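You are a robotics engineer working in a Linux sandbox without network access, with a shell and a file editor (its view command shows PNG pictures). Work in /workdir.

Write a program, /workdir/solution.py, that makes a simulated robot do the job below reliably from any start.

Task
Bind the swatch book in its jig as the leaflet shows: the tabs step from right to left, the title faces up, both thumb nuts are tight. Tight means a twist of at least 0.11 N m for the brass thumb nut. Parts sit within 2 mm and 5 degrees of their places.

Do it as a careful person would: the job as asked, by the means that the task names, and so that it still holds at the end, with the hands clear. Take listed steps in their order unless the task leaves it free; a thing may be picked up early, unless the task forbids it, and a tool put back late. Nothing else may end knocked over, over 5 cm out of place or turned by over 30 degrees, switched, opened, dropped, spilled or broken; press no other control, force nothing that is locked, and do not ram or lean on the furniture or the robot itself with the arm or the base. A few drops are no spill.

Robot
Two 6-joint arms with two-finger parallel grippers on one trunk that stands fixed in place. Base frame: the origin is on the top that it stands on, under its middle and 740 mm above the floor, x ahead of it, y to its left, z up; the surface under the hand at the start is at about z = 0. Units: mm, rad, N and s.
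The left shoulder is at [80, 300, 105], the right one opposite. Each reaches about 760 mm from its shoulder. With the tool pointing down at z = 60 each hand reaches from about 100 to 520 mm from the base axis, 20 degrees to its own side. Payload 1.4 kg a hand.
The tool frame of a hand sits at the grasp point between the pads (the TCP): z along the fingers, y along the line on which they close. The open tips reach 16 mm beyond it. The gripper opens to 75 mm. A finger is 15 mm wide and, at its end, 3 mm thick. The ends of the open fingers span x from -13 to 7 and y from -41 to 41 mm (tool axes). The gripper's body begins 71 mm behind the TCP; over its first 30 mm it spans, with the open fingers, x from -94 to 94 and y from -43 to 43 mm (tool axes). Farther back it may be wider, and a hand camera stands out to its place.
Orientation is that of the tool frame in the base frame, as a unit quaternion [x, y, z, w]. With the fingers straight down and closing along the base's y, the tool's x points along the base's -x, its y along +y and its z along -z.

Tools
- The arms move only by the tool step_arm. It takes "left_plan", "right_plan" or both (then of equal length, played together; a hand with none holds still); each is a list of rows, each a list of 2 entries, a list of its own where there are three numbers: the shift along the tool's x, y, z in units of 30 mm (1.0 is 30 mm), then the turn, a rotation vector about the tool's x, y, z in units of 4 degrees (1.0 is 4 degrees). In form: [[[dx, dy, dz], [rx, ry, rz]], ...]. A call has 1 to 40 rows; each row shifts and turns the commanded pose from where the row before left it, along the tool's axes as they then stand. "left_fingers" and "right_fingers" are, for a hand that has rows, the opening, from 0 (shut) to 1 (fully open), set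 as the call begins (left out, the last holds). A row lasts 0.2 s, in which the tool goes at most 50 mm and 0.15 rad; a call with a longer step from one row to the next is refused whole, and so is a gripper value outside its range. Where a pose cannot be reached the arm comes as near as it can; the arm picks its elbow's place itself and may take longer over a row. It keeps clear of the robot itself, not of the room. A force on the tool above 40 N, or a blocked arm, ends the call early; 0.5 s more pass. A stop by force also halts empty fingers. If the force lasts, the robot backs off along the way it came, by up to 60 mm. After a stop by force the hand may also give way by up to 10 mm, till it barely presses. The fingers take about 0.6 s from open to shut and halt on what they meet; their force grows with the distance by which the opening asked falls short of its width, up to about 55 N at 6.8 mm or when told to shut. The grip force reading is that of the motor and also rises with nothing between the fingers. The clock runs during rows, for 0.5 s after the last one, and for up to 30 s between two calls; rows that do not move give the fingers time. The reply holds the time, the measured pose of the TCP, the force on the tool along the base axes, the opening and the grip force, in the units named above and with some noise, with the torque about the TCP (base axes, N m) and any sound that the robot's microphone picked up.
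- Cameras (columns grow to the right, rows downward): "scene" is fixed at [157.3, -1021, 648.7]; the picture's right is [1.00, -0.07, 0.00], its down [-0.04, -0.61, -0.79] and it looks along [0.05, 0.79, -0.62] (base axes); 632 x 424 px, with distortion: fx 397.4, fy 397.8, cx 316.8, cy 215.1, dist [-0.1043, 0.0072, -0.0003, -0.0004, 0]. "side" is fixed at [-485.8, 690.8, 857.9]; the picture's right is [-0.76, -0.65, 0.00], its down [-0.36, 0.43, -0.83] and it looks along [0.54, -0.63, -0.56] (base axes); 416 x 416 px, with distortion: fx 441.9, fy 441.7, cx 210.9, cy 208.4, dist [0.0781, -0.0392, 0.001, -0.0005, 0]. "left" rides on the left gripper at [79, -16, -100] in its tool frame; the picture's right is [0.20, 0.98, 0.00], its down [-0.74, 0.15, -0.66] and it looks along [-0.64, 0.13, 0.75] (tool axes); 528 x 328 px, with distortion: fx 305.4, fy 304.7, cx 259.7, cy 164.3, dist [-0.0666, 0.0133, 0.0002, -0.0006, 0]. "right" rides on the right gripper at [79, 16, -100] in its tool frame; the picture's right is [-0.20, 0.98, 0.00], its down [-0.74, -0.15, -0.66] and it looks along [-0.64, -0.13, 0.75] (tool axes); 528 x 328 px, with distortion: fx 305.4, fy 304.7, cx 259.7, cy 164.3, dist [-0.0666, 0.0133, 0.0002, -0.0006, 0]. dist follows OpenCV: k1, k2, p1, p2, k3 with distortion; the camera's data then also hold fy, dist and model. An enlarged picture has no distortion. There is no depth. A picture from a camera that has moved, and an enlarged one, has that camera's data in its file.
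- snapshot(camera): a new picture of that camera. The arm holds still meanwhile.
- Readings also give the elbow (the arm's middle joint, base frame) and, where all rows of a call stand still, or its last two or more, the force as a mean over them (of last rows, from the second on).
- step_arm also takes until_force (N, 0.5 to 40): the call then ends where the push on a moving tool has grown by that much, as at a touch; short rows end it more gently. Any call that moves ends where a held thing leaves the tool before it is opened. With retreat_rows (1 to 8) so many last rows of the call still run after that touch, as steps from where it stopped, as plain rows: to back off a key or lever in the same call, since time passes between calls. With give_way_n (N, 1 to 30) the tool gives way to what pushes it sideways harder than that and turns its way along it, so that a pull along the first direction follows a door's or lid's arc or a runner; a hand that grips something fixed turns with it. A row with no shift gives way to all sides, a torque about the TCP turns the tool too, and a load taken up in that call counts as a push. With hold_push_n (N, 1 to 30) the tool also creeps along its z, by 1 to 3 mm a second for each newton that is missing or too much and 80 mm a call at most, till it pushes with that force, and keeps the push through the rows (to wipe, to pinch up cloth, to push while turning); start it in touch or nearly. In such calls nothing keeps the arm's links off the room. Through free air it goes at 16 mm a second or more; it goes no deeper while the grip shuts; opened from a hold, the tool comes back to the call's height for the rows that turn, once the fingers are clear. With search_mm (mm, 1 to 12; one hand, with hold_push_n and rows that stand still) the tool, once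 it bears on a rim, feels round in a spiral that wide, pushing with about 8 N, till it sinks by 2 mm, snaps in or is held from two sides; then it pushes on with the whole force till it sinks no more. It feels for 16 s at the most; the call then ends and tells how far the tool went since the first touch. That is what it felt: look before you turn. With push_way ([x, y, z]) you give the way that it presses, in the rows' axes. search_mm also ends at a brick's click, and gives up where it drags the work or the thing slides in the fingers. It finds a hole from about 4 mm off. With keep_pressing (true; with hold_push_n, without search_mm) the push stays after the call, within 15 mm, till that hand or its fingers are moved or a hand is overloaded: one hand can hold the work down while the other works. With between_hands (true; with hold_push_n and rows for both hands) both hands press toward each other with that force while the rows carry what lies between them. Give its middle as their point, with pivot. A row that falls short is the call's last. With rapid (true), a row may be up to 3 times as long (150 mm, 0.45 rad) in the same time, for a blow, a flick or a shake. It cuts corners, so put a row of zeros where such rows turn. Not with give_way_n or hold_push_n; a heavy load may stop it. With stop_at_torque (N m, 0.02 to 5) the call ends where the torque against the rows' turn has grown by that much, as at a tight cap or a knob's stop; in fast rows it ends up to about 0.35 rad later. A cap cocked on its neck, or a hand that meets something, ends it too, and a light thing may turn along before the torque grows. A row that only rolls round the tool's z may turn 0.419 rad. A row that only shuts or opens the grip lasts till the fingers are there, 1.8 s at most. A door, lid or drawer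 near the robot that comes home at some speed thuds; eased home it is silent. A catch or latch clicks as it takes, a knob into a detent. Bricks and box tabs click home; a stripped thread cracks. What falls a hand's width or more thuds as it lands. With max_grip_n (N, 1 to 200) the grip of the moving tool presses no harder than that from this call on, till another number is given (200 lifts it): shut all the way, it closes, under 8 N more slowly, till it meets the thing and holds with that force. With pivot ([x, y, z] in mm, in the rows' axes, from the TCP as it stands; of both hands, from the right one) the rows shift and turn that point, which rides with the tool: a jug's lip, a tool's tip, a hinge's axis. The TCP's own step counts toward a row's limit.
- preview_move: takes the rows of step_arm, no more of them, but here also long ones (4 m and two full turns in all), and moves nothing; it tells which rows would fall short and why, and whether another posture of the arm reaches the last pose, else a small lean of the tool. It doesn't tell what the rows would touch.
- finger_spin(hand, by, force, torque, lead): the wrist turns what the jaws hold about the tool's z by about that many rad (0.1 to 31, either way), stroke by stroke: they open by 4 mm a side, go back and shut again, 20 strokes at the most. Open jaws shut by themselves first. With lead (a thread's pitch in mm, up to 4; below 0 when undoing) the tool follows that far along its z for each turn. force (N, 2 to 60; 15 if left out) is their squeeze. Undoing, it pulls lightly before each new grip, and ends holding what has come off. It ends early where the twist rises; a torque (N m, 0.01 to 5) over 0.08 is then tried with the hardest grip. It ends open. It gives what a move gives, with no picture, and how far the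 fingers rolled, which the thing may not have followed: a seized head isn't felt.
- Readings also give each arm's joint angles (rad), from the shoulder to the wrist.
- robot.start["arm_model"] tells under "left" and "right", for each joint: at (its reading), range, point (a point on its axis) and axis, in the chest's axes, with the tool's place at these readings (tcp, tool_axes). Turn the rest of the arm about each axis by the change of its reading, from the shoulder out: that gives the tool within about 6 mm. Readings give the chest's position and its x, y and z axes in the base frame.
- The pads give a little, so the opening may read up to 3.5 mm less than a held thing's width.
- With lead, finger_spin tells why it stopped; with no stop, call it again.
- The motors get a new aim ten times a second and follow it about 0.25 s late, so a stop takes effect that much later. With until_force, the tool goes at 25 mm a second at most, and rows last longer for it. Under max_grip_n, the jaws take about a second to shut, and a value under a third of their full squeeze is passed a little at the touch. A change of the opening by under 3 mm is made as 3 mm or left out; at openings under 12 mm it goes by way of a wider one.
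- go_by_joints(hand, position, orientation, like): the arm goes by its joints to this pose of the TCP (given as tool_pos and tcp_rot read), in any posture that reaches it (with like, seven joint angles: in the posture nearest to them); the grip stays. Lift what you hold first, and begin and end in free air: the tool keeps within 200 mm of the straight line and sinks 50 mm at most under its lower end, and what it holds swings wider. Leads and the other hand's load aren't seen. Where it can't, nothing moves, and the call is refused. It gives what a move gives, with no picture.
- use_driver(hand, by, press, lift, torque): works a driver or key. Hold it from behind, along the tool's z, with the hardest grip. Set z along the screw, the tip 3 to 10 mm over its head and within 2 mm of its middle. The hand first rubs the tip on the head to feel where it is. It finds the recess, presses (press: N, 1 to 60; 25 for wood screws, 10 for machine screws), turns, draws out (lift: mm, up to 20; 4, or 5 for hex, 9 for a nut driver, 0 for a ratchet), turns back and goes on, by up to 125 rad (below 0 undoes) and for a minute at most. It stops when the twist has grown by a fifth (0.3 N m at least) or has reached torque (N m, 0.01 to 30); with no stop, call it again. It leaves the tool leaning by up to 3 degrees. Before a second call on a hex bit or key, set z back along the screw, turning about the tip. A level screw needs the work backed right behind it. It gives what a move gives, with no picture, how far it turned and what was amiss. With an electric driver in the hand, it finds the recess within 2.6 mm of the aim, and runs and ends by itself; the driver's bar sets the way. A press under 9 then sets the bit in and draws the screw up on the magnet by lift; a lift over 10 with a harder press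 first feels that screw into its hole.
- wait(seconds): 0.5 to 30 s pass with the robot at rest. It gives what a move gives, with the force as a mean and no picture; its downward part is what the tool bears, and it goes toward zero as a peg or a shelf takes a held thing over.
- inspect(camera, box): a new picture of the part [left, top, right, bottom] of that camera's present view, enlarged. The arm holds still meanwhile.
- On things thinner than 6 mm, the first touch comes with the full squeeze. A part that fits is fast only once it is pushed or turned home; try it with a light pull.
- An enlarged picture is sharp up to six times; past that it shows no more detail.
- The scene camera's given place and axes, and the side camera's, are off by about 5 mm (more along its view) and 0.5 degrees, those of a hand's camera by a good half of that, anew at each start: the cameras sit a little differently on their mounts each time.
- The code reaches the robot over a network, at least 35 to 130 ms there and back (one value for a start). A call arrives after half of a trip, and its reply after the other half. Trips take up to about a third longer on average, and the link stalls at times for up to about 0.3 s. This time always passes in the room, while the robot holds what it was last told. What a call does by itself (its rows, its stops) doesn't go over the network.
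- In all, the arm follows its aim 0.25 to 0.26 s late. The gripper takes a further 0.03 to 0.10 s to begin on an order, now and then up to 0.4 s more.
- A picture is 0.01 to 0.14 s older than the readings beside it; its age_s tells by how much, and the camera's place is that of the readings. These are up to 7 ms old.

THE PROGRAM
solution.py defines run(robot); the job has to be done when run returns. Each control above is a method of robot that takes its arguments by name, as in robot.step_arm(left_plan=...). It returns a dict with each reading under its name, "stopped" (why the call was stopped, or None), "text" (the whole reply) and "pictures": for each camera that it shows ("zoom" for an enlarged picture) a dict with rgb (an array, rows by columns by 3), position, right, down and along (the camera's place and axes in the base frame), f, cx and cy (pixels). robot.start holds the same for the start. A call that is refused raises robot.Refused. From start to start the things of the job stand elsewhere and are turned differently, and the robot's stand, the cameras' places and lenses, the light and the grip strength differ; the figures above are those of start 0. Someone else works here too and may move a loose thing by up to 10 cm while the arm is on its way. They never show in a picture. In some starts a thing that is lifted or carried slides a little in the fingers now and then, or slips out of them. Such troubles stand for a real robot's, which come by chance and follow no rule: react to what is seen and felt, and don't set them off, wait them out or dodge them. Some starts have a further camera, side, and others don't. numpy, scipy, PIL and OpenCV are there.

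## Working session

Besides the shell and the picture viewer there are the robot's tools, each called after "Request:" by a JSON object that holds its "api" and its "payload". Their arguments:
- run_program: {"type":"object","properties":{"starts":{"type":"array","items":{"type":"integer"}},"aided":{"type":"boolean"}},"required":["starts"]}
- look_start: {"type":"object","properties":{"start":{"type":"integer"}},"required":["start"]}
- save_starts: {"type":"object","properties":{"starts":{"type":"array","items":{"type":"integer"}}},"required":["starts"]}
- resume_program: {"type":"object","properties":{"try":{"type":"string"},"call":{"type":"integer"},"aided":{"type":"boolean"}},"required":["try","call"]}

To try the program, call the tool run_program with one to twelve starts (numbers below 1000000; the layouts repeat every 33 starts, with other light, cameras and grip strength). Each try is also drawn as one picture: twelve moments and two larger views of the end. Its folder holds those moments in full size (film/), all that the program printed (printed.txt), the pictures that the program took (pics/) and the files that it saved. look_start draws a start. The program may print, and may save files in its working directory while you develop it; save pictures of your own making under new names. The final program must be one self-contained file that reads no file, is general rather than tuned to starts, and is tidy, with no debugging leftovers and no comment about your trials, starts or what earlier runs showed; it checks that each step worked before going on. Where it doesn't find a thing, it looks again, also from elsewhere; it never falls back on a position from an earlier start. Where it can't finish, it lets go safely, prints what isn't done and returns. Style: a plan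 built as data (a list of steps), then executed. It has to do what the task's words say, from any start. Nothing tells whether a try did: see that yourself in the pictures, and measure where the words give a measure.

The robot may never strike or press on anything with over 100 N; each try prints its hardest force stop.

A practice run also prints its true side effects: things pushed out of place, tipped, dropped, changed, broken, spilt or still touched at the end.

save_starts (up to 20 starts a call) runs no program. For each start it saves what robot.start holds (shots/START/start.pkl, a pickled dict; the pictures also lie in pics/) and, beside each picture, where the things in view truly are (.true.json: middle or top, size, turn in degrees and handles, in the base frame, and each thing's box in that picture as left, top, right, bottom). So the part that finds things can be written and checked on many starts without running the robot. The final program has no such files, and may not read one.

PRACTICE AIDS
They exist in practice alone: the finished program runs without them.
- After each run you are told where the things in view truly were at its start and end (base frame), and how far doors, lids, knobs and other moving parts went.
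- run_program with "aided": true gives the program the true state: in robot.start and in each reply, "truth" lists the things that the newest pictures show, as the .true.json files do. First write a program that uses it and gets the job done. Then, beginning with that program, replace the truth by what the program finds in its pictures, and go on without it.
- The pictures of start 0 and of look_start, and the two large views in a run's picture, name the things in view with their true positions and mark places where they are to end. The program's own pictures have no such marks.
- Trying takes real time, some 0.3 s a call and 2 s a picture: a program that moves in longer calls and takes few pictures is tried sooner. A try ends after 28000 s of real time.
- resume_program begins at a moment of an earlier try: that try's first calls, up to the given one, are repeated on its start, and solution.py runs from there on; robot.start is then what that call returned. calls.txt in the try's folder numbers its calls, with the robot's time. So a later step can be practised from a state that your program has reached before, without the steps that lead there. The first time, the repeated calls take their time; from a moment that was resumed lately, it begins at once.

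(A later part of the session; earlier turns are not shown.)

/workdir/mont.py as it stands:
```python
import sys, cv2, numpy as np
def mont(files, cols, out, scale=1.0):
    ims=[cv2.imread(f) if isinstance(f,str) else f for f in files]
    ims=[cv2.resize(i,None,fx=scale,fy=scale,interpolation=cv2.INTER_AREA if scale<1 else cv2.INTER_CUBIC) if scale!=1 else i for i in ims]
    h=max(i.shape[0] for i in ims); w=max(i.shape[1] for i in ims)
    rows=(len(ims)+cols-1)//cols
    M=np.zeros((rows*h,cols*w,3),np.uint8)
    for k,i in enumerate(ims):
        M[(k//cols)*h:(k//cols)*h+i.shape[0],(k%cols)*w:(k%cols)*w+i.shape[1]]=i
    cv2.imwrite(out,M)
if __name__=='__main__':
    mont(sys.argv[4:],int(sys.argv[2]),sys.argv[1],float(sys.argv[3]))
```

```bash
cd /workdir && cat src/p7.py
```

```text
# ---------------------------------------------------------------- handling the parts

THREAD_LENGTH = 4.5
NUT_OPENING = 44
PRESS = np.array([0, 0, 1.5])
TWIST = 0.16
MOST_TURNING = 75


class Binder(Workplace):
    """Brings the parts to the jig. While a part is in the hand, grip is the tool's pose in the part's frame."""

    def __init__(self, robot, parts):
        super().__init__(robot, parts)
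        self.arm = self.part = self.grip = None

    def look_at(self, part, place):
        return self.arm.zoom(place[:3, 3], 62) if part.round else self.arm.look()

    def find(self, part, route):
        """Go over a part with open fingers and see where exactly it lies."""
        arm = self.arm = route.arm
        self.engage(arm)
        self.map.loosen(part, (2, 2, 3, 0.001, 0.001, 0.01))
        hover = max(45, POST_TOP + 35 - part.place[2, 3]) if self.jig.covers(part.place[:3, 3], 20) else 45
        arm.travel(shift(z=hover) @ stance(arm, part, part.place) @ route.grip, gap=part.size[1] + 18)
        view = arm.zoom(part.place[:3, 3], 90) if part.round else arm.look()
        if not self.track(view, part, 24, 0.75):
            part.lose(part.place)
            self.sight_part(arm.look(), part)
            raise Trouble(f'the {part.name} is not where it was')

    def pick(self, part, route):
        def over(height):
            return shift(z=height) @ stance(arm, part, part.place) @ route.grip

        arm = self.arm
        for _ in range(3):
            arm.settle(over(10))
            if not self.track(self.look_at(part, part.place), part, 16, 0.7):
                raise Trouble(f'the {part.name} is not clear to see')
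            if apart(arm.tool, over(10)) < 1.5:
                break
        on_table = part.place[2, 3] < 3
        depth = -3.5 if part.kind == 'nut' else 2.5 if on_table else 1.8 if part.kind == 'board' else -0.7
        arm.sink(over(-depth), give=3)
        dbg('  down', (inv(over(0)) @ arm.tool)[:3, 3], arm.reply[arm.side + '_ft_force'], part.place[:3, 3])  # DEBUG
        grip = route.grip @ shift(*(inv(over(0)) @ arm.tool)[:3, 3] * (1, 0, 1))
        arm.grip(0)
        dbg('  gap', arm.gap)  # DEBUG
        if abs(arm.gap - part.size[1] + 1.3) > 2.4:
            arm.grip(part.size[1] + 18)
            raise Trouble(f'the fingers missed the {part.name}')
        self.part, self.grip = part, grip
        arm.rise(25)

    @property
    def held(self):
        """The pose in the room of the part in the hand."""
        return self.arm.tool @ inv(self.grip)

    def check_hold(self):
        """See how the part sits in the fingers. Gives the view, with the part masked."""
        arm, part = self.arm, self.part
        if arm.gap < part.size[1] - 5:
            raise Trouble(f'the {part.name} has left the fingers')
        view = self.look_at(part, self.held)
        expected, doubt = inv(self.grip @ arm.mount), variances(2, 0.5, 1.5, 0.02, 0.06, 0.02)
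        fit = fit_outline(view, expected, part.outline, (1.5, 0.7, 0.5), doubt)
        if fit.share < 0.8:
            rolls = {0.0, round(self.grip[2, 1] * np.sign(self.grip[1, 1]), 1)}
            starts = [expected @ nudge([x, 0, z, roll, tilt, 0])
                      for x in (-6, -3, 0, 3, 6) for z in (-2, 0, 2) for roll in rolls for tilt in (-0.15, 0, 0.15)]
            fit = max((fit_outline(view, expected, part.outline, (3, 1.5, 0.7), 9 * doubt, start) for start in starts),
                      key=merit)
        dbg('  hold', fit.change * D6, '%.2f' % fit.share, fit.count, arm.gap)  # DEBUG
        if fit.share < 0.85 or np.abs(fit.change[:3]).max() > 2: pic('hold', view, [(fit.place, part.outline, G_)])  # DEBUG
        if fit.share < 0.65:
            raise Trouble(f'the {part.name} does not show in the fingers')
        self.grip = inv(arm.mount @ fit.place)
        return self.without_part(view)

    def without_part(self, view):
        view.hide([carry(inv(self.grip @ self.arm.mount), solid) for solid in self.part.solids()], 0.8)
        return view

    def let_go(self):
        """Open the fingers and lift them off the part, which stays where it is."""
        arm, part = self.arm, self.part
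        self.map.put(part, self.held, (3, 3, 3, 0.04, 0.04, 0.04))
        arm.grip(part.size[1] + 10)
        self.part = None
        arm.rise(30)

    def set_down(self, spot):
        arm, part = self.arm, self.part
        target = stance(arm, part, spot) @ self.grip
        arm.travel(shift(z=18) @ target)
        arm.sink(shift(z=-12) @ target)
        dbg('  set', (inv(target) @ arm.tool)[:3, 3], arm.reply[arm.side + '_ft_force'])  # DEBUG
        self.let_go()
        self.map.put(part, levelled(part.place, spot[2, 3]), (4, 4, 0.3, 0.003, 0.003, 0.04))

    def seat_pose(self, place, height):
        """The tool's pose that holds the part over a place, with its underside at that height."""
        return stance(self.arm, self.part, levelled(place, height)) @ self.grip

    def misalignment(self, seat):  # DEBUG
        holes = np.zeros((1, 3)) if self.part.round else HOLES  # DEBUG
        return (carry(self.held, holes) - carry(self.posts.place @ seat, holes))[:, :2]  # DEBUG
    def miss(self, seat):
        """How far, at the most, a hole of the part in the hand is from the axis of its post."""
        holes = np.zeros((1, 3)) if self.part.round else HOLES
        return np.linalg.norm((carry(self.held, holes) - carry(self.posts.place @ seat, holes))[:, :2], axis=1).max()

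    @property
    def depth(self):
        """How far the underside of the part in the hand is below the posts' ends."""
        return POST_TOP - self.held[2, 3]

    def see_top(self, reach):
        """See how the part sits in the fingers, and take the hand's bearings from the top of the stack."""
        view = self.check_hold()
        return self.track(self.without_part(self.arm.look()) if self.part.round else view, self.top, reach, 0.7)

    def see_post(self, post):
        return self.track(self.without_part(self.arm.zoom(carry(self.posts.place, post), 62)), self.posts, 3, 0.75)

    def lookout(self, book, seat, height, points, margin):
        """The handiest pose of the tool, that high over the posts, that shows points of the book so many mm clear of the hand."""
        arm = self.arm
        view = self.without_part(arm.masked(arm.first_picture))
        view.hidden[:20] = 255
        room = cv2.distanceTransform(np.pad(view.hidden == 0, 1).astype(np.uint8), cv2.DIST_L2, 5)[1:-1, 1:-1]
        steps = np.array([(x, y) for x in range(-48, 49, 8) for y in range(-100, 101, 4)])
        tools = self.seat_pose(book @ seat, POST_TOP + height) + np.zeros((len(steps), 4, 4))
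        tools[:, :2, 3] += steps @ book[:2, :2].T
        cameras = tools @ arm.mount
        seen = (carry(book, points) - cameras[:, None, :3, 3]) @ cameras[:, :3, :3]
        clear = view.sample(view.project(seen), room) * seen[..., 2] / view.focal[0]
        costs = effort(arm, tools) + np.linalg.norm(steps, axis=1) / 15 + 25 * np.maximum(0, 1 - clear / margin).mean(1)
        dbg('  lookout', steps[costs.argmin()], clear[costs.argmin()], costs.min())  # DEBUG
        if np.isinf(costs.min()):
            raise Trouble(f'the {arm.side} arm cannot hold the {self.part.name} over the posts')
        return tools[costs.argmin()]

    def approach(self, seat):
        """Bring the part to the book and find its posts from well above; with a board, once more from close beside them."""
        arm = self.arm
        posts = [post for post in POSTS if abs(post[0] - seat[0, 3]) < self.part.size[0] / 2]
        whole = [(x, y, z) for x, y, top in posts for z in (top, seat[2, 3])]
        arm.travel(self.lookout(self.jig.place, seat, 26, whole, 16), height=100)
        self.map.tie(self.top, self.jig, (1, 1, 0.1, 0.002, 0.002, 0.012))
        if not self.see_top(16):
            self.map.loosen(arm, [0.008] * 6 + [3, 3, 3])
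            if not self.see_top(24):
                raise Trouble('the book is not clear to see')
        self.map.tie(self.posts, self.top, (0.6, 0.6, 0.1, 0.001, 0.001, 0.012))
        if not self.part.round:
            arm.settle(self.lookout(self.posts.place, seat, 22, whole, 12))
            self.see_top(7)
        if not any([self.see_post(post) for post in posts]):
            raise Trouble('the posts are not clear to see')
        if not self.part.round:
            near = max(posts, key=lambda post: post[0] * self.grip[0, 0])
            target = self.lookout(self.posts.place, seat, 5, [near], 7)
            arm.settle(target, via=[arm.overhead(target, arm.tool[2, 3])])
            self.see_post(near)

    def align(self, seat):
        """Hold the part just over the posts, in line with them."""
        def is_in_line(allowed):
            return self.miss(seat) < allowed or self.part.round and self.depth > 1.2

        for allowed in np.geomspace(0.6, 1.6, 16):
            self.arm.settle(self.seat_pose(self.posts.place @ seat, POST_TOP + 3))
            dbg('  settle', self.misalignment(seat).ravel(), self.held[2, 3])  # DEBUG
            if is_in_line(allowed + 0.2):
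                self.see_over_posts()
                dbg('  seen', self.misalignment(seat).ravel(), self.held[2, 3])  # DEBUG
                if is_in_line(allowed):
                    return
        raise Trouble(f'the {self.part.name} does not come in line with the posts')

    def see_over_posts(self):
        """See where the part is while it is over its posts. A board hides the book then, so only its hold is seen."""
        if self.part.round:
            self.see_top(7)
        else:
            self.check_hold()

    def lower(self, height, give=4.0):
        """Lower the part straight till its underside is at that height; tell if it got there."""
        return self.arm.sink(shift(z=height - self.held[2, 3]) @ self.arm.tool, give)

    def locate(self, part):
        """Make sure that the jig and a part are on the map."""
        if part.place is None and part.missed_at is not None:
            self.search(part)
        if part.place is None or self.jig.place is None:
            self.survey()
        if part.place is None or self.jig.place is None:
            raise Trouble(f'the {part.name if part.place is None else "jig"} is not to be seen')

    def is_on_posts(self, part, seat):
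        miss = inv(self.jig.place @ seat) @ part.place
        return apart(miss, np.eye(4)) < 6 and miss[2, 3] < 8 and lean_of(miss) < 6 * DEG and (part.round or abs(yaw_of(miss)) < 5 * DEG)

    def bring(self, part, seat):
        """Get a part into a hand that can take it to its seat, by way of the table where that is needed.

        The hand stays empty if the part turns out to be on the posts already.
        """
        for _ in range(5):
            self.locate(part)
            present = self.part and Hold(self.arm, self.grip, 0.0)
            route = plan_route(self.arms, part, self.jig.place @ seat, *self.free_spots(part), present)
            dbg('route', part.name, offset(part.place) * D6, route.arm.side, gripstr(route.grip), None if route.spot is None else offset(route.spot)[[0, 1, 5]] * D6[[0, 1, 5]], 't', route.arm.reply['time_s'])  # DEBUG
            if not present:
                self.find(part, route)
                if self.is_on_posts(part, seat):
                    return
                self.pick(part, route)
            if route.spot is None:
                return
            self.check_hold()
            self.set_down(route.spot)
        raise Trouble(f'the {part.name} cannot be brought to the jig')

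    def has_entered(self, seat, lean):
        """Whether the posts are in the holes of the part in the hand. A nut that is close enough centres itself."""
        self.see_over_posts()
        dbg('  on posts', self.misalignment(seat).ravel(), self.held[2, 3], lean_of(self.held) / DEG, self.arm.reply[self.arm.side + '_ft_force'])  # DEBUG
        if self.part.kind == 'nut':
            return self.miss(seat) < (3 if self.depth > 1.2 else 1.3)
        return self.depth > 3 and lean_of(self.held) < lean

    def has_caught(self):
        """Whether the hand holds a nut that would take the book along if it were lifted; a short, light pull tells."""
        arm, before = self.arm, self.arm.q
        if not (self.part.kind == 'nut' and abs(self.depth) < 5 and self.jig.covers(self.held[:3, 3])):
            return False
        arm.rise(8 + self.depth, speed=4)
        self.map.loosen(arm, [0.006] * 6 + [2, 2, 3])
        self.see_top(7)
        dbg('  pulled', self.depth, arm.reply[arm.side + '_ft_force'])  # DEBUG
        caught = self.depth > -3
        if caught:
            arm.go([before], speed=4, free=False)
        return caught

    def set_on_posts(self, seat):
        """Get the part in the hand over the posts' ends."""
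        for count, bias in enumerate((0, 0, 1.3, -1.3)):
            self.approach(seat)
            self.align(seat @ shift(x=0 if self.part.round else bias))
            self.lower(POST_TOP - 7)
            if self.has_entered(seat, (3 + count) * DEG) or self.has_caught():
                return
            self.arm.rise(14, speed=6)
        raise Trouble(f'the {self.part.name} does not go on the posts')

    def check_seated(self, part, seat):
        """Make sure that a part which the fingers have left lies on its seat."""
        part.loose = False
        for reach in (7, 16):
            self.map.put(part, self.jig.place @ seat, (1.5, 1.5, 1, 0.01, 0.01, 0.015))
            if self.track(self.look_at(part, part.place), part, reach, 0.75 if part.round else 0.6):
                dbg('  seated', offset(inv(self.jig.place @ seat) @ part.place) * D6)  # DEBUG
                return
            self.arm.rise(20)
            self.map.loosen(self.arm, [0.004] * 6 + [2, 2, 2])
        part.lose(part.place)
        raise Trouble(f'the {part.name} does not show on the posts')

    def thread(self, part, seat):
        """Bring a board or a washer down over the posts and leave it on the stack."""
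        self.bring(part, seat)
        if self.part:
            self.set_on_posts(seat)
            tips = min(0, carry(self.grip, [(6, 0, FINGER_END), (-7, 0, FINGER_END)])[:, 2].min())
            height = seat[2, 3] - tips + 2
            self.lower(height, give=8)
            dbg('  rel', self.misalignment(seat).ravel(), self.held[2, 3] - height, self.arm.reply[self.arm.side + '_ft_force'])  # DEBUG
            if self.held[2, 3] > height + 7:
                raise Trouble(f'the {part.name} sticks on the posts')
            self.let_go()
        self.check_seated(part, seat)
        if part.kind == 'board':
            self.top.outline = raised(part.outline, seat)

    def orbit(self, nut, grip, start, end, step=0.11):
        """Joint readings that swing the fingers about a nut's axis.

        Each end is the nut's position and an angle, which grows as the nut is tightened.
        """
        rows = np.linspace(start, end, int(abs(end[3] - start[3]) / step) + 3)
        return self.arm.solve(np.array([stance(self.arm, nut, shift(*row[:3])) @ shift(yaw=-row[3]) @ grip for row in rows]))

    def orbit_point(self, nut, grip):
        """The position and angle of the orbit that the fingers are on now."""
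        centre = self.arm.tool @ inv(grip)
        return np.r_[centre[:3, 3], -yaw_of(inv(stance(self.arm, nut, centre)) @ centre)]

    def find_nut(self, nut):
        """The position of a nut on its post as the hand sees it now, which varies a little with the wrist's turn."""
        for step in (2.5, 5):
            view = self.arm.zoom(nut.place[:3, 3], 62)
            expected, doubt = inv(view.camera) @ nut.place, variances(3, 3, 0.5, 0.02, 0.02, 0.01)
            fit = max((fit_outline(view, expected, nut.outline, (step, 1.5, 0.8), doubt, expected @ start) for start in around(step)),
                      key=merit)
            dbg('  nut', fit.change * D6, '%.2f' % fit.share, fit.count); pic('nut', view, [(fit.place, nut.outline, G_)])  # DEBUG
            if fit.share > 0.7:
                nut.place = levelled(view.camera @ fit.place)
                return nut.place[:3, 3]
        raise Trouble(f'the {nut.name} does not show on its post')

    def start_thread(self, nut, seat):
        """Set a nut on the start of its post's thread."""
        self.bring(nut, seat)
        if self.part:
            self.set_on_posts(seat)
            self.let_go()
        self.check_seated(nut, shift(z=THREAD_LENGTH) @ seat)

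    def stroke(self, nut, sweep, near, far, gently):
        """Grip a nut and turn it till the stroke ends or the twist rises; tell if the twist rose."""
        arm = self.arm
        arm.grip(0)
        try:
            if abs(arm.gap - nut.size[1] + 1.3) > 2.4:
                raise Trouble(f'the fingers missed the {nut.name}')
            end = np.r_[near - PRESS, min(sweep.first + 0.9, sweep.last)] if gently else np.r_[far - PRESS, sweep.last]
            arm.go(self.orbit(nut, sweep.grip, np.r_[near, sweep.first], end, 0.04 if gently else 0.11)[1:], free=False, stop_at_torque=TWIST)
        except Stopped:
            if arm.gap < nut.size[1] - 5:
                raise
            return True
        finally:
            dbg('  stroke', gently, self.orbit_point(nut, sweep.grip) - np.r_[far, 0], None if arm.command is None else (arm.command - arm.q) * 100, arm.reply[arm.side + '_ft_force'], arm.reply[arm.side + '_wrist_torque'], arm.gap, arm.reply[arm.side + '_grasp_force'], 't', arm.reply['time_s'])  # DEBUG
            arm.grip(NUT_OPENING)
        return False

    def tighten(self, nut, seat):
        """Run a nut down stroke by stroke, till it sits on its washer and resists a second, gentle try as well."""
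        arm = self.arm
        self.engage(arm)
        sweep = grip, first, last = plan_sweep(arm, nut, self.jig.place @ seat)
        dbg('sweep', gripstr(grip), first, last)  # DEBUG
        twist = np.clip(self.orbit_point(nut, grip)[3], first, last)
        arm.travel(stance(arm, nut, levelled(shift(z=25) @ nut.place)) @ shift(yaw=-twist) @ grip, gap=NUT_OPENING)
        near = far = self.find_nut(nut)
        resisted = False
        for _ in range(int(MOST_TURNING / (last - first))):
            arm.synchronise()
            arm.go(self.orbit(nut, grip, self.orbit_point(nut, grip), np.r_[near, first])[1:], free=False)
            near = self.find_nut(nut)
            far = np.r_[far[:2], near[2]]
            for _ in range(3):
                arm.line_up(self.orbit(nut, grip, np.r_[near, first], np.r_[far, last]))
                dbg('  line', self.orbit_point(nut, grip)[:3] - near, (arm.command - arm.q) * 100, 'z', near[2], 'sag', arm.sag * 100, 'fr', arm.friction * 100)  # DEBUG
                if np.linalg.norm(self.orbit_point(nut, grip)[:3] - near) < 2:
                    break
            before, resisted = resisted, self.stroke(nut, sweep, near, far, resisted)
            if before and resisted:
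                break
            if not before and not resisted:
                far = self.find_nut(nut)
        height = self.find_nut(nut)[2]
        arm.rise(30)
        dbg('  nut height', height, resisted)  # DEBUG
        if not resisted or height > seat[2, 3] + 2.2:
            raise Trouble(f'the {nut.name} does not come tight on its washer')

    def screw(self, nut, seat):
        """Screw a nut on its post and tighten it."""
        if nut.loose:
            self.start_thread(nut, seat)
        else:
            self.check_seated(nut, shift(z=nut.place[2, 3] - seat[2, 3]) @ seat)
        self.tighten(nut, seat)

    def recover(self):
        """After trouble, take note of a part that has left the hand, lift the hand clear and swing it away from the mast."""
        arm, part = self.arm, self.part
        if part and arm.gap < part.size[1] - 5:
            part.lose(self.held)
            self.part = None
        if self.part and self.has_caught():
            self.let_go()
        if arm and not arm.parked:
            try:
                arm.rise(max(0, POST_TOP + 45 - arm.tool[2, 3]), speed=8)
            finally:
                arm.go([arm.overhead(arm.tool, POST_TOP + 45) * (0.85, 1, 1, 1, 1, 1)], free=False)

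    def put_back(self):
        """Lay the part in the hand on the handiest free spot of the table, or a board where it came from."""
        part = self.part
        spots, costs = self.free_spots(part)
        if not part.round and lean_of(part.place) < DEG and part.place[2, 3] < SLAT_TOP + 2:
            spots, costs = np.r_[spots, [part.place]], np.r_[costs, 3]
        costs = costs + effort(self.arm, stance(self.arm, part, spots) @ self.grip)
        if not np.isfinite(costs).any():
            raise Trouble(f'there is no room for the {part.name}')
        self.set_down(spots[costs.argmin()])

    def calibrate(self):
        """Find where each hand's camera truly sits; where the fingertips don't stand out, try again elsewhere."""
        for arm in self.arms:
            found = arm.find_mount(View(arm.first_picture, arm))
            for posture in LOOKOUTS[arm.side][1:]:
                if not found:
                    self.engage(arm)
                    self.raise_arm(arm, posture, gap=60)
                    found = arm.find_mount(View(self.robot.snapshot(camera=arm.side)['pictures'][arm.side], arm))
            dbg('mount', found, offset(inv(arm.given_mount) @ arm.mount) * D6)  # DEBUG
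```

```bash
cd /workdir && cat src/p8.py src/dbg.py src/e23.py src/e25.py; cat ed.py; cat resume.txt; ls runs | tail -30
```

```text
# ---------------------------------------------------------------- the plan

Step = namedtuple('Step', 'part action seat')
ATTEMPTS = 10
COLOURS = ['black', 'purple', 'blue', 'teal', 'green', 'yellow', 'orange', 'red', 'white']


def make_plan():
    """The leaflet's steps: each part, what is done with it, and its seat in the jig's frame."""
    tabs = [(4 - k) * TAB_PITCH for k in range(len(COLOURS))]
    boards = [Thing(f'{colour} board', 'board', BOARD, board_outline(tab), tab) for colour, tab in zip(COLOURS, tabs)]
    boards.append(Thing('front cover', 'board', BOARD, board_outline(None)))
    top = layer(len(boards))[2, 3]
    plan = [Step(board, Binder.thread, layer(k)) for k, board in enumerate(boards)]
    for kind, size, outline, action, z in (('washer', WASHER, washer_outline, Binder.thread, top),
                                           ('nut', NUT, nut_outline, Binder.screw, top + WASHER[2])):
        plan += [Step(Thing(f'{which} {kind}', kind, size, outline), action, shift(*post[:2], z))
                 for which, post in zip(('first', 'second'), POSTS)]
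    return plan


def carry_out(binder, step):
    """Do a step, with fresh attempts after trouble; tell if it is done."""
    for attempt in range(ATTEMPTS):
        try:
            if attempt:
                binder.recover()
            if attempt % 2 == 0 and binder.part:
                binder.put_back()
            checkpoint(binder, step.part.name)  # DEBUG
            step.action(binder, step.part, step.seat)
            return True
        except (Trouble, binder.robot.Refused) as trouble:
            print(f'{step.part.name}, attempt {attempt + 1}: {trouble}')
            dbg('TROUBLE', step.part.name, attempt, trouble)  # DEBUG
            binder.robot.snapshot(camera='scene'); checkpoint(binder, 'trouble')  # DEBUG
    return False


def withdraw(binder):
    """Empty the hand and take both arms clear of the work."""
    actions = [binder.recover, lambda: binder.part and binder.put_back()] + [lambda arm=arm: binder.park(arm) for arm in binder.arms]
    for action in actions:
        try:
            action()
        except (Trouble, binder.robot.Refused) as trouble:
            print(f'While withdrawing: {trouble}')


def run(robot):
    robot = Counted(robot); pickle.dump(robot.start, open('start.pkl', 'wb'))  # DEBUG
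    plan = make_plan()
    binder = Binder(robot, [step.part for step in plan])
    binder.calibrate()
    execute(binder, plan)


def execute(binder, plan):
    while plan and carry_out(binder, plan[0]):
        plan.pop(0)
    withdraw(binder)
    print('Not done: ' + ', '.join(step.part.name for step in plan) if plan else 'The book is bound.')

import pickle, time
np.set_printoptions(precision=2,suppress=True,linewidth=200)
D6=np.array([1,1,1,1/DEG,1/DEG,1/DEG])
G_,R_=(0,255,0),(0,0,255)
LOG=open('log.txt','w'); NPIC=[0]
def dbg(*a):
    print(NPIC[0],*[round(float(x),2) if isinstance(x,(float,np.floating)) else x for x in a],file=LOG); LOG.flush()
def pic(name,view,items,s=1.5,keep=None):
    if keep: pickle.dump(dict(png=cv2.imencode('.png',np.dstack([view.image.astype(np.uint8),view.hidden]))[1],focal=view.focal,centre=view.centre,lens=view.lens,expected=keep[0],fit=tuple(keep[1]),name=name),open('k%03d.pkl'%NPIC[0],'wb'))
    im=cv2.resize(view.image[...,::-1].astype(np.uint8),None,fx=s,fy=s,interpolation=cv2.INTER_CUBIC)
    for place,outline,c in items:
        uv=view.project(carry(place,outline(inv(place)[:3,3])[:,:3]))
        for u in uv[view.shows(uv)]: cv2.circle(im,tuple(np.round(((u+.5)*s-.5)*16).astype(int)),14,c,-1,cv2.LINE_AA,4)
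    cv2.imwrite('d%03d_%s.jpg'%(NPIC[0],name.replace(' ','')),im); NPIC[0]+=1
def gripstr(g):
    return 'x%.0f yaw%.0f tilt%.0f roll%.0f'%(carry(g,(0,0,16))[0],yaw_of(g)/DEG,-np.arcsin(g[2,0])/DEG,np.arcsin(g[2,1])/DEG)
class Counted:
    def __init__(s,robot,n=0): s._r=robot; s.n=n; s.start=robot.start; s.Refused=robot.Refused
    def __getattr__(s,k):
        f=getattr(s._r,k)
        def call(**a):
            s.n+=1; return f(**a)
        return call
AF='blocked errors sag friction way command mount parked q gap reply'.split()
def checkpoint(W,tag):
    st=dict(arms=[{k:getattr(a,k) for k in AF} for a in W.arms],things=[(t.place,t.loose,t.missed_at) for t in W.things],spread=W.map.spread,
            top=W.top.place,post=W.posts.place,rests=[(t.size,t.place) for t in W.rests],w={k:getattr(W,k) for k in 'bare extent surveys grip'.split()},arm=W.arms.index(W.arm) if W.arm else None,part=W.things.index(W.part) if W.part else None,n=W.robot.n,tag=tag)
    for a in st['arms']: a['reply']={k:v for k,v in a['reply'].items() if k!='pictures'}
    pickle.dump(st,open('ck_%d.pkl'%W.robot.n,'wb')); dbg('CK',tag,'call',W.robot.n,'t',max(a.reply['time_s'] for a in W.arms))
def restore(robot,plan,folder,n):
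    st=pickle.load(open('/workdir/runs/%s/ck_%d.pkl'%(folder,n),'rb'))
    robot=Counted(robot,n); robot.start=pickle.load(open('/workdir/runs/%s/start.pkl'%folder,'rb')); pickle.dump(robot.start,open('start.pkl','wb'))
    W=Binder(robot,[s.part for s in plan])
    for a,d in zip(W.arms,st['arms']): a.__dict__.update(d)
    for t,p in zip(W.things,st['things']): t.place,t.loose,t.missed_at=(*p,None)[:3]
    W.map.spread=st['spread']; W.__dict__.update(st['w']); W.map.last_seen_from={a:a.q for a in W.arms}
    W.arm=None if st['arm'] is None else W.arms[st['arm']]; W.part=None if st['part'] is None else W.things[st['part']]
    k=sum(not t.loose for t in W.parts[:10]); W.posts.place=st.get('post'); W.top.place=st.get('top')
    if k: W.top.outline=raised(W.parts[k-1].outline,layer(k-1))
    W.map.spread=np.pad(W.map.spread,(0,120-len(W.map.spread)))
    for size,place in st.get('rests',[]): W.rests.append(Thing('rest','fixture',size)); W.rests[-1].place=place
    if not W.rests and W.jig.place is not None: W.outline_rests()
    return W
def run(robot):
    def when(c): return max(a['reply']['time_s'] for a in pickle.load(open('/workdir/runs/%s/ck_%s.pkl'%(c[0],c[1]),'rb'))['arms'])
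    c=min((l.split() for l in open('/workdir/resume.txt')),key=lambda c:abs(when(c)-robot.start['time_s']))
    plan=make_plan(); W=restore(robot,plan,c[0],int(c[1]))
    k=sum(not t.loose for t in W.parts)
    execute(W,plan[k:k+int(c[2])])
def truth(W,tag):
    r=W.robot.snapshot(camera='scene')
    T=r['truth']; T=T if isinstance(T,list) else sum([v if isinstance(v,list) else v.get('things',[]) for v in T.values()],[])
    r=W.robot.snapshot(camera=W.arm.side)
    U=r['truth']; T=T+(U if isinstance(U,list) else sum([v if isinstance(v,list) else v.get('things',[]) for v in U.values()],[]))
    dbg('TRUTH',tag,sorted({(t['name'][:5],tuple(t['centre']),t['tilt'],tuple(t['foot_top_z'])) for t in T if ('nut' in t['name'] or 'back' in t['name']) and t['centre'][2]>20}))
def run(robot):
    cfg=open('/workdir/exp.txt').read().split()
    plan=make_plan(); W=restore(robot,plan,cfg[0],int(cfg[1]))
    nut,_,seat=plan[12]
    if not W.part:
        W.bring(nut,seat); W.approach(seat); checkpoint(W,'ready')
    ang=float(cfg[2])*DEG
    for r in map(float,cfg[4:]):
        dx,dy=r*np.cos(ang),r*np.sin(ang)
        W.align(seat@shift(dx,dy)); W.lower(POST_TOP-7); dbg('OFFSET',dx,dy); W.has_entered(seat,1,1); truth(W,r)
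        if cfg[3]=='search':
            rep=W.robot.step_arm(right_plan=STILL,hold_push_n=8,search_mm=5); W.arm.read(rep); W.arm.command=None
            dbg('SEARCH',[l for l in rep['text'].split('\n') if not l.startswith(('left_','right_','chest'))],rep['stopped'])
            W.has_entered(seat,1,1); truth(W,r); break
        if W.held[2,3]<49.9: break
        W.arm.rise(10,speed=6)
    W.let_go(); truth(W,'free')
    W.check_seated(nut, shift(z=THREAD_LENGTH) @ seat)
def sub(f,a,b,n=1):
    f='/workdir/src/'+f
    s=open(f).read(); assert s.count(a)==n,(f,a,s.count(a)); open(f,'w').write(s.replace(a,b))
def between(f,a,b,new):
    f='/workdir/src/'+f
    s=open(f).read(); assert s.count(a)==1,(f,a,s.count(a)); i=s.index(a); j=s.index(b,i+1) if b else len(s); open(f,'w').write(s[:i]+new+s[j:])
034_start33 480 2
034_start53 339 4
034_start44 311 1
034_start35
034_start37
034_start42
034_start44
034_start45
034_start49
034_start53
034_start54
034_start60
034_start62
034_start64
035_start53
036_start33
037_start33
038_start33
039_start33
040_start33
041_start33
042_start67
042_start68
042_start69
042_start70
042_start71
042_start72
042_start73
042_start74
042_start75
042_start86
042_start93
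042_start97
```

```bash
cd /workdir && cp -r src src_bak5 && ls runs/042_start67 | grep -v '^[dk][0-9]' | head -40; grep -n 'washer' runs/042_start67/log.txt | head -40; cat runs/042_start67/printed.txt
```

```text
calls.txt
ck_0.pkl
ck_128.pkl
ck_189.pkl
ck_227.pkl
ck_260.pkl
ck_321.pkl
ck_351.pkl
ck_354.pkl
ck_445.pkl
ck_454.pkl
ck_487.pkl
ck_523.pkl
ck_561.pkl
ck_610.pkl
ck_642.pkl
ck_701.pkl
ck_76.pkl
ck_834.pkl
film
film.png
log.txt
pics
printed.txt
solution.py
start.pkl
sv1.pkl
6:0 round first washer [ 399.46 -417.61   15.79] 1.0 60 [ 397.11 -418.78   16.67]
7:0 round second washer [347.38 176.19   6.43] 1.0 60 [345.94 174.32   8.3 ]
597:128 CK first washer call 610 t 1194.8
598:128 route first washer [ 398.49 -417.15   12.01   -0.     -0.     -0.01] right x0 yaw0 tilt-0 roll0 None t 1102.2
599:128   track first washer [ 1.34 -1.65  1.1  -0.06 -0.13 -0.07] 1.00 60 s0 sd [4.35 4.33 3.57] [0.31 0.22 0.71] 1 True
600:129   track first washer [-0.07  0.2  -0.12 -0.02  0.03 -0.42] 1.00 60 s0 sd [0.88 0.82 0.98] [0.42 0.26 0.73] 1 True
630:137   track first washer [ 1.17 -0.41  2.81  0.4   0.17 -0.03] 1.00 60 s6 sd [2.   2.05 1.28] [0.21 0.23 0.52] 1 True
632:138 CK second washer call 642 t 1245.2
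633:138 route second washer [349.2  177.87  12.     0.01   0.    -0.12] left x0 yaw0 tilt8 roll0 None t 1201.2
634:138   track second washer [ 2.12  1.28 -0.37  0.05  0.06  3.21] 1.00 60 s1 sd [4.29 3.71 3.39] [1.32 0.43 1.96] 1 True
635:139   track second washer [ 0.71  0.45 -0.68  0.09  0.15 -3.38] 1.00 60 s1 sd [1.21 0.84 1.4 ] [0.36 0.11 0.39] 1 True
636:140   track second washer [ 0.07 -0.32 -0.14  0.02  0.04  0.04] 0.98 59 s1 sd [0.61 0.47 0.58] [0.3  0.1  0.34] 1 True
694:153   track second washer [-1.36  0.8   1.22  0.25 -0.21  0.07] 0.95 57 s2 sd [1.95 2.   1.32] [0.33 0.28 0.53] 1 True
orange board, attempt 1: the right arm was stopped: stopped in row 7 (right hand): the held thing left the tool; the commanded pose is now the measured one
orange board, attempt 2: the orange board does not go on the posts
The book is bound.
```

View /workdir/start0/pics/000_scene.png

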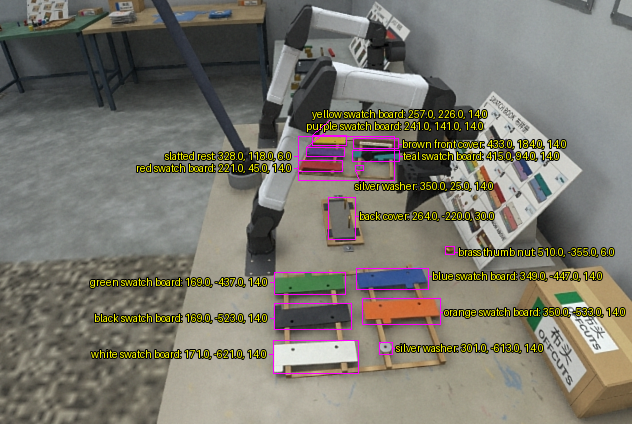

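```bash
cd /workdir && sed -n 597,632p runs/042_start67/log.txt; ls runs/042_start67/film runs/042_start67/pics | head -40; ls runs/042_start67/d12[6-9]* runs/042_start67/d13*
```

```text
128 CK first washer call 610 t 1194.8
128 route first washer [ 398.49 -417.15   12.01   -0.     -0.     -0.01] right x0 yaw0 tilt-0 roll0 None t 1102.2
128   track first washer [ 1.34 -1.65  1.1  -0.06 -0.13 -0.07] 1.00 60 s0 sd [4.35 4.33 3.57] [0.31 0.22 0.71] 1 True
129   track first washer [-0.07  0.2  -0.12 -0.02  0.03 -0.42] 1.00 60 s0 sd [0.88 0.82 0.98] [0.42 0.26 0.73] 1 True
130      sink 3.96 [-1.46  0.37  2.91] 0 [-0.1, -1.1, 2.4]
130      sink 0.41 [ 1.46 -0.78  1.92] 1.51 [-0.7, -0.6, 2.1]
130      sink 0.0 [-0.47  0.36 -0.8 ] 0.71 [-1.3, -1.5, 1.2]
130   down [0.56 0.18 0.1 ] [-1.3, -1.5, 1.2] [ 399.06 -418.07   12.  ]
130   gap 19.8
130   lookout [32 20] [17.89 19.42] 5.72
130   hold [ 3.53 -0.14  1.78  0.97 -0.89 -0.01] 1.00 40 19.8
131   track top of the stack [-0.13  0.97 -3.32 -0.3  -0.02 -0.5 ] 1.00 99 s4 sd [2.98 2.97 1.87] [0.34 0.28 0.43] 1 True
132   track posts [-0.59 -0.11  0.19  0.04  0.02  0.23] 1.00 32 s1 sd [0.84 0.82 0.59] [0.39 0.52 0.55] 1 True
133   settle [-0.15 -0.2 ] 55.39
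133   hold [ 0.05  0.02  0.05  0.11 -0.09  0.  ] 1.00 40 19.8
133   track top of the stack [-0.28 -1.59  0.01 -0.03  0.11  0.19] 0.99 76 s6 sd [0.79 0.74 0.74] [0.28 0.3  0.39] 1 True
134   seen [ 0.87 -0.48] 55.04
134   settle [-0.67 -0.24] 53.97
134   hold [ 0.06 -0.02  0.08  0.07 -0.06 -0.  ] 1.00 40 19.8
134   track top of the stack [-0.19 -0.26  0.1  -0.07  0.07  0.08] 1.00 77 s1 sd [0.53 0.52 0.53] [0.26 0.29 0.36] 1 True
135   seen [-0.58 -0.42] 53.62
135   settle [-0.48 -0.06] 54.92
135   hold [ 0.05 -0.    0.06  0.   -0.07 -0.  ] 1.00 40 19.8
135   track top of the stack [-0.08 -0.27  0.08 -0.06  0.09  0.04] 1.00 76 s1 sd [0.49 0.5  0.49] [0.25 0.28 0.35] 1 True
136   seen [-0.53 -0.13] 54.6
136      sink 4.1 [-0.08  0.01  3.98] 0 [0.3, -0.2, 1.5]
136      sink 1.48 [-0.23 -0.18  1.66] 0.18 [2.6, 0.9, 3.0]
136      sink 0.0 [-0.04  0.05  1.55] 1.73 [0.8, 0.7, 3.0]
136      sink 0.0 [-0.08  0.02 -0.04] 1.69 [1.8, -0.4, 2.4]
136   hold [ 0.06 -0.01  0.06 -0.03 -0.06  0.  ] 0.85 34 19.8
136   track top of the stack [ 0.02  0.1  -0.31 -0.1   0.03  0.01] 1.00 76 s1 sd [0.59 0.58 0.56] [0.27 0.28 0.34] 1 True
137   on posts [-0.65 -0.29] 44.55 0.14 [1.8, -0.4, 2.4]
137   rel [-0.65 -0.29] -0.16 [1.8, -0.4, 2.4]
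137   track first washer [ 1.17 -0.41  2.81  0.4   0.17 -0.03] 1.00 60 s6 sd [2.   2.05 1.28] [0.21 0.23 0.52] 1 True
138   seated [ 0.96 -0.42  1.75  0.33  0.06 -0.01]
138 CK second washer call 642 t 1245.2
runs/042_start67/film:
00_0s.png
01_54s.png
02_120s.png
03_200s.png
04_317s.png
05_488s.png
06_726s.png
07_874s.png
08_1083s.png
09_1333s.png
10_1640s.png
11_2003s.png

runs/042_start67/pics:
000_left.json
000_left.png
000_right.json
000_right.png
000_scene.json
000_scene.png
000_side.json
000_side.png
006_right.json
006_right.png
009_right.json
009_right.png
012_right.json
012_right.png
014_right.json
014_right.png
017_right.json
017_right.png
019_right.json
019_right.png
022_right.json
022_right.png
025_right.json
025_right.png
027_right.json
runs/042_start67/d126_posts.jpg
runs/042_start67/d127_frontcover.jpg
runs/042_start67/d128_firstwasher.jpg
runs/042_start67/d129_firstwasher.jpg
runs/042_start67/d130_hold.jpg
runs/042_start67/d131_topofthestack.jpg
runs/042_start67/d132_posts.jpg
runs/042_start67/d133_topofthestack.jpg
runs/042_start67/d134_topofthestack.jpg
runs/042_start67/d135_topofthestack.jpg
runs/042_start67/d136_topofthestack.jpg
runs/042_start67/d137_firstwasher.jpg
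runs/042_start67/d138_secondwasher.jpg
runs/042_start67/d139_secondwasher.jpg
```

View /workdir/runs/042_start67/film.png

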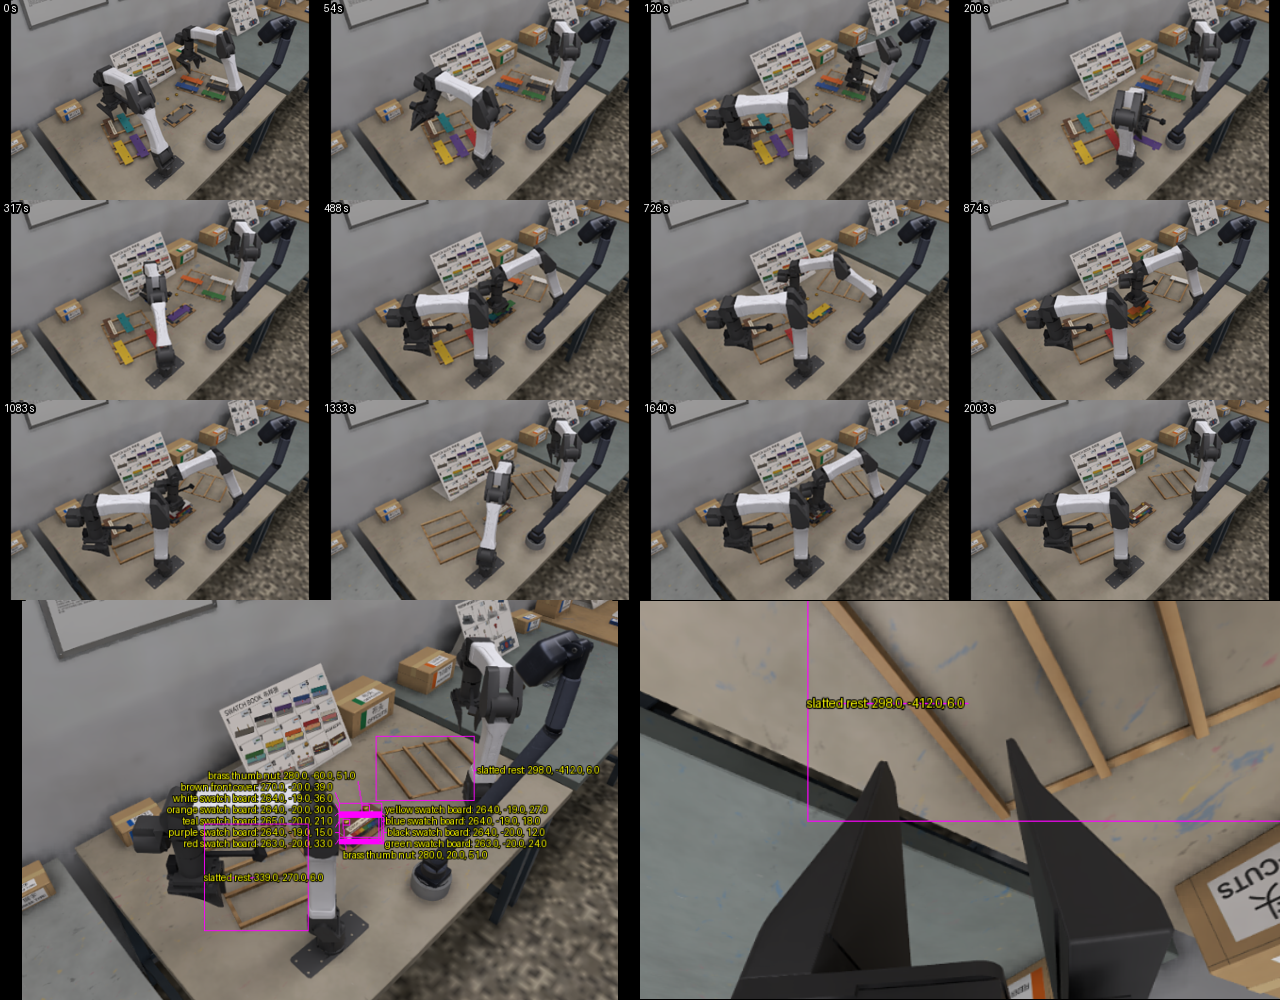

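```bash
cd /workdir && python3 - <<'E'
import cv2,glob,numpy as np
fs=sorted(glob.glob('runs/042_start67/film/*.png'))
ims=[cv2.imread(f) for f in fs]
print(ims[0].shape)
h,w=ims[0].shape[:2]
cr=[cv2.resize(i[int(.2*h):int(.65*h),int(.5*w):int(.85*w)],None,fx=2,fy=2) for i in ims]
cv2.imwrite('v/m.png',np.vstack([np.hstack(cr[k:k+3]) for k in (0,6,9)]))
E
python3 mont.py v/m2.png 2 0.8 runs/042_start67/d128_firstwasher.jpg runs/042_start67/d129_firstwasher.jpg runs/042_start67/d130_hold.jpg runs/042_start67/d131_topofthestack.jpg; sed -n 608,625p runs/042_start67/calls.txt | cut -c1-200
```

```text
(400, 640, 3)
608 1192.2 s step_arm
609 1194.8 s step_arm
610 1195.0 s snapshot
611 1201.2 s step_arm
612 1204.3 s step_arm
613 1204.4 s inspect
614 1207.2 s step_arm
615 1207.3 s inspect
616 1209.2 s step_arm
617 1210.7 s step_arm
618 1212.3 s step_arm
619 1213.9 s step_arm
620 1216.2 s step_arm
621 1220.6 s step_arm
622 1220.7 s inspect
623 1221.1 s snapshot
624 1221.3 s inspect
625 1225.2 s step_arm
```

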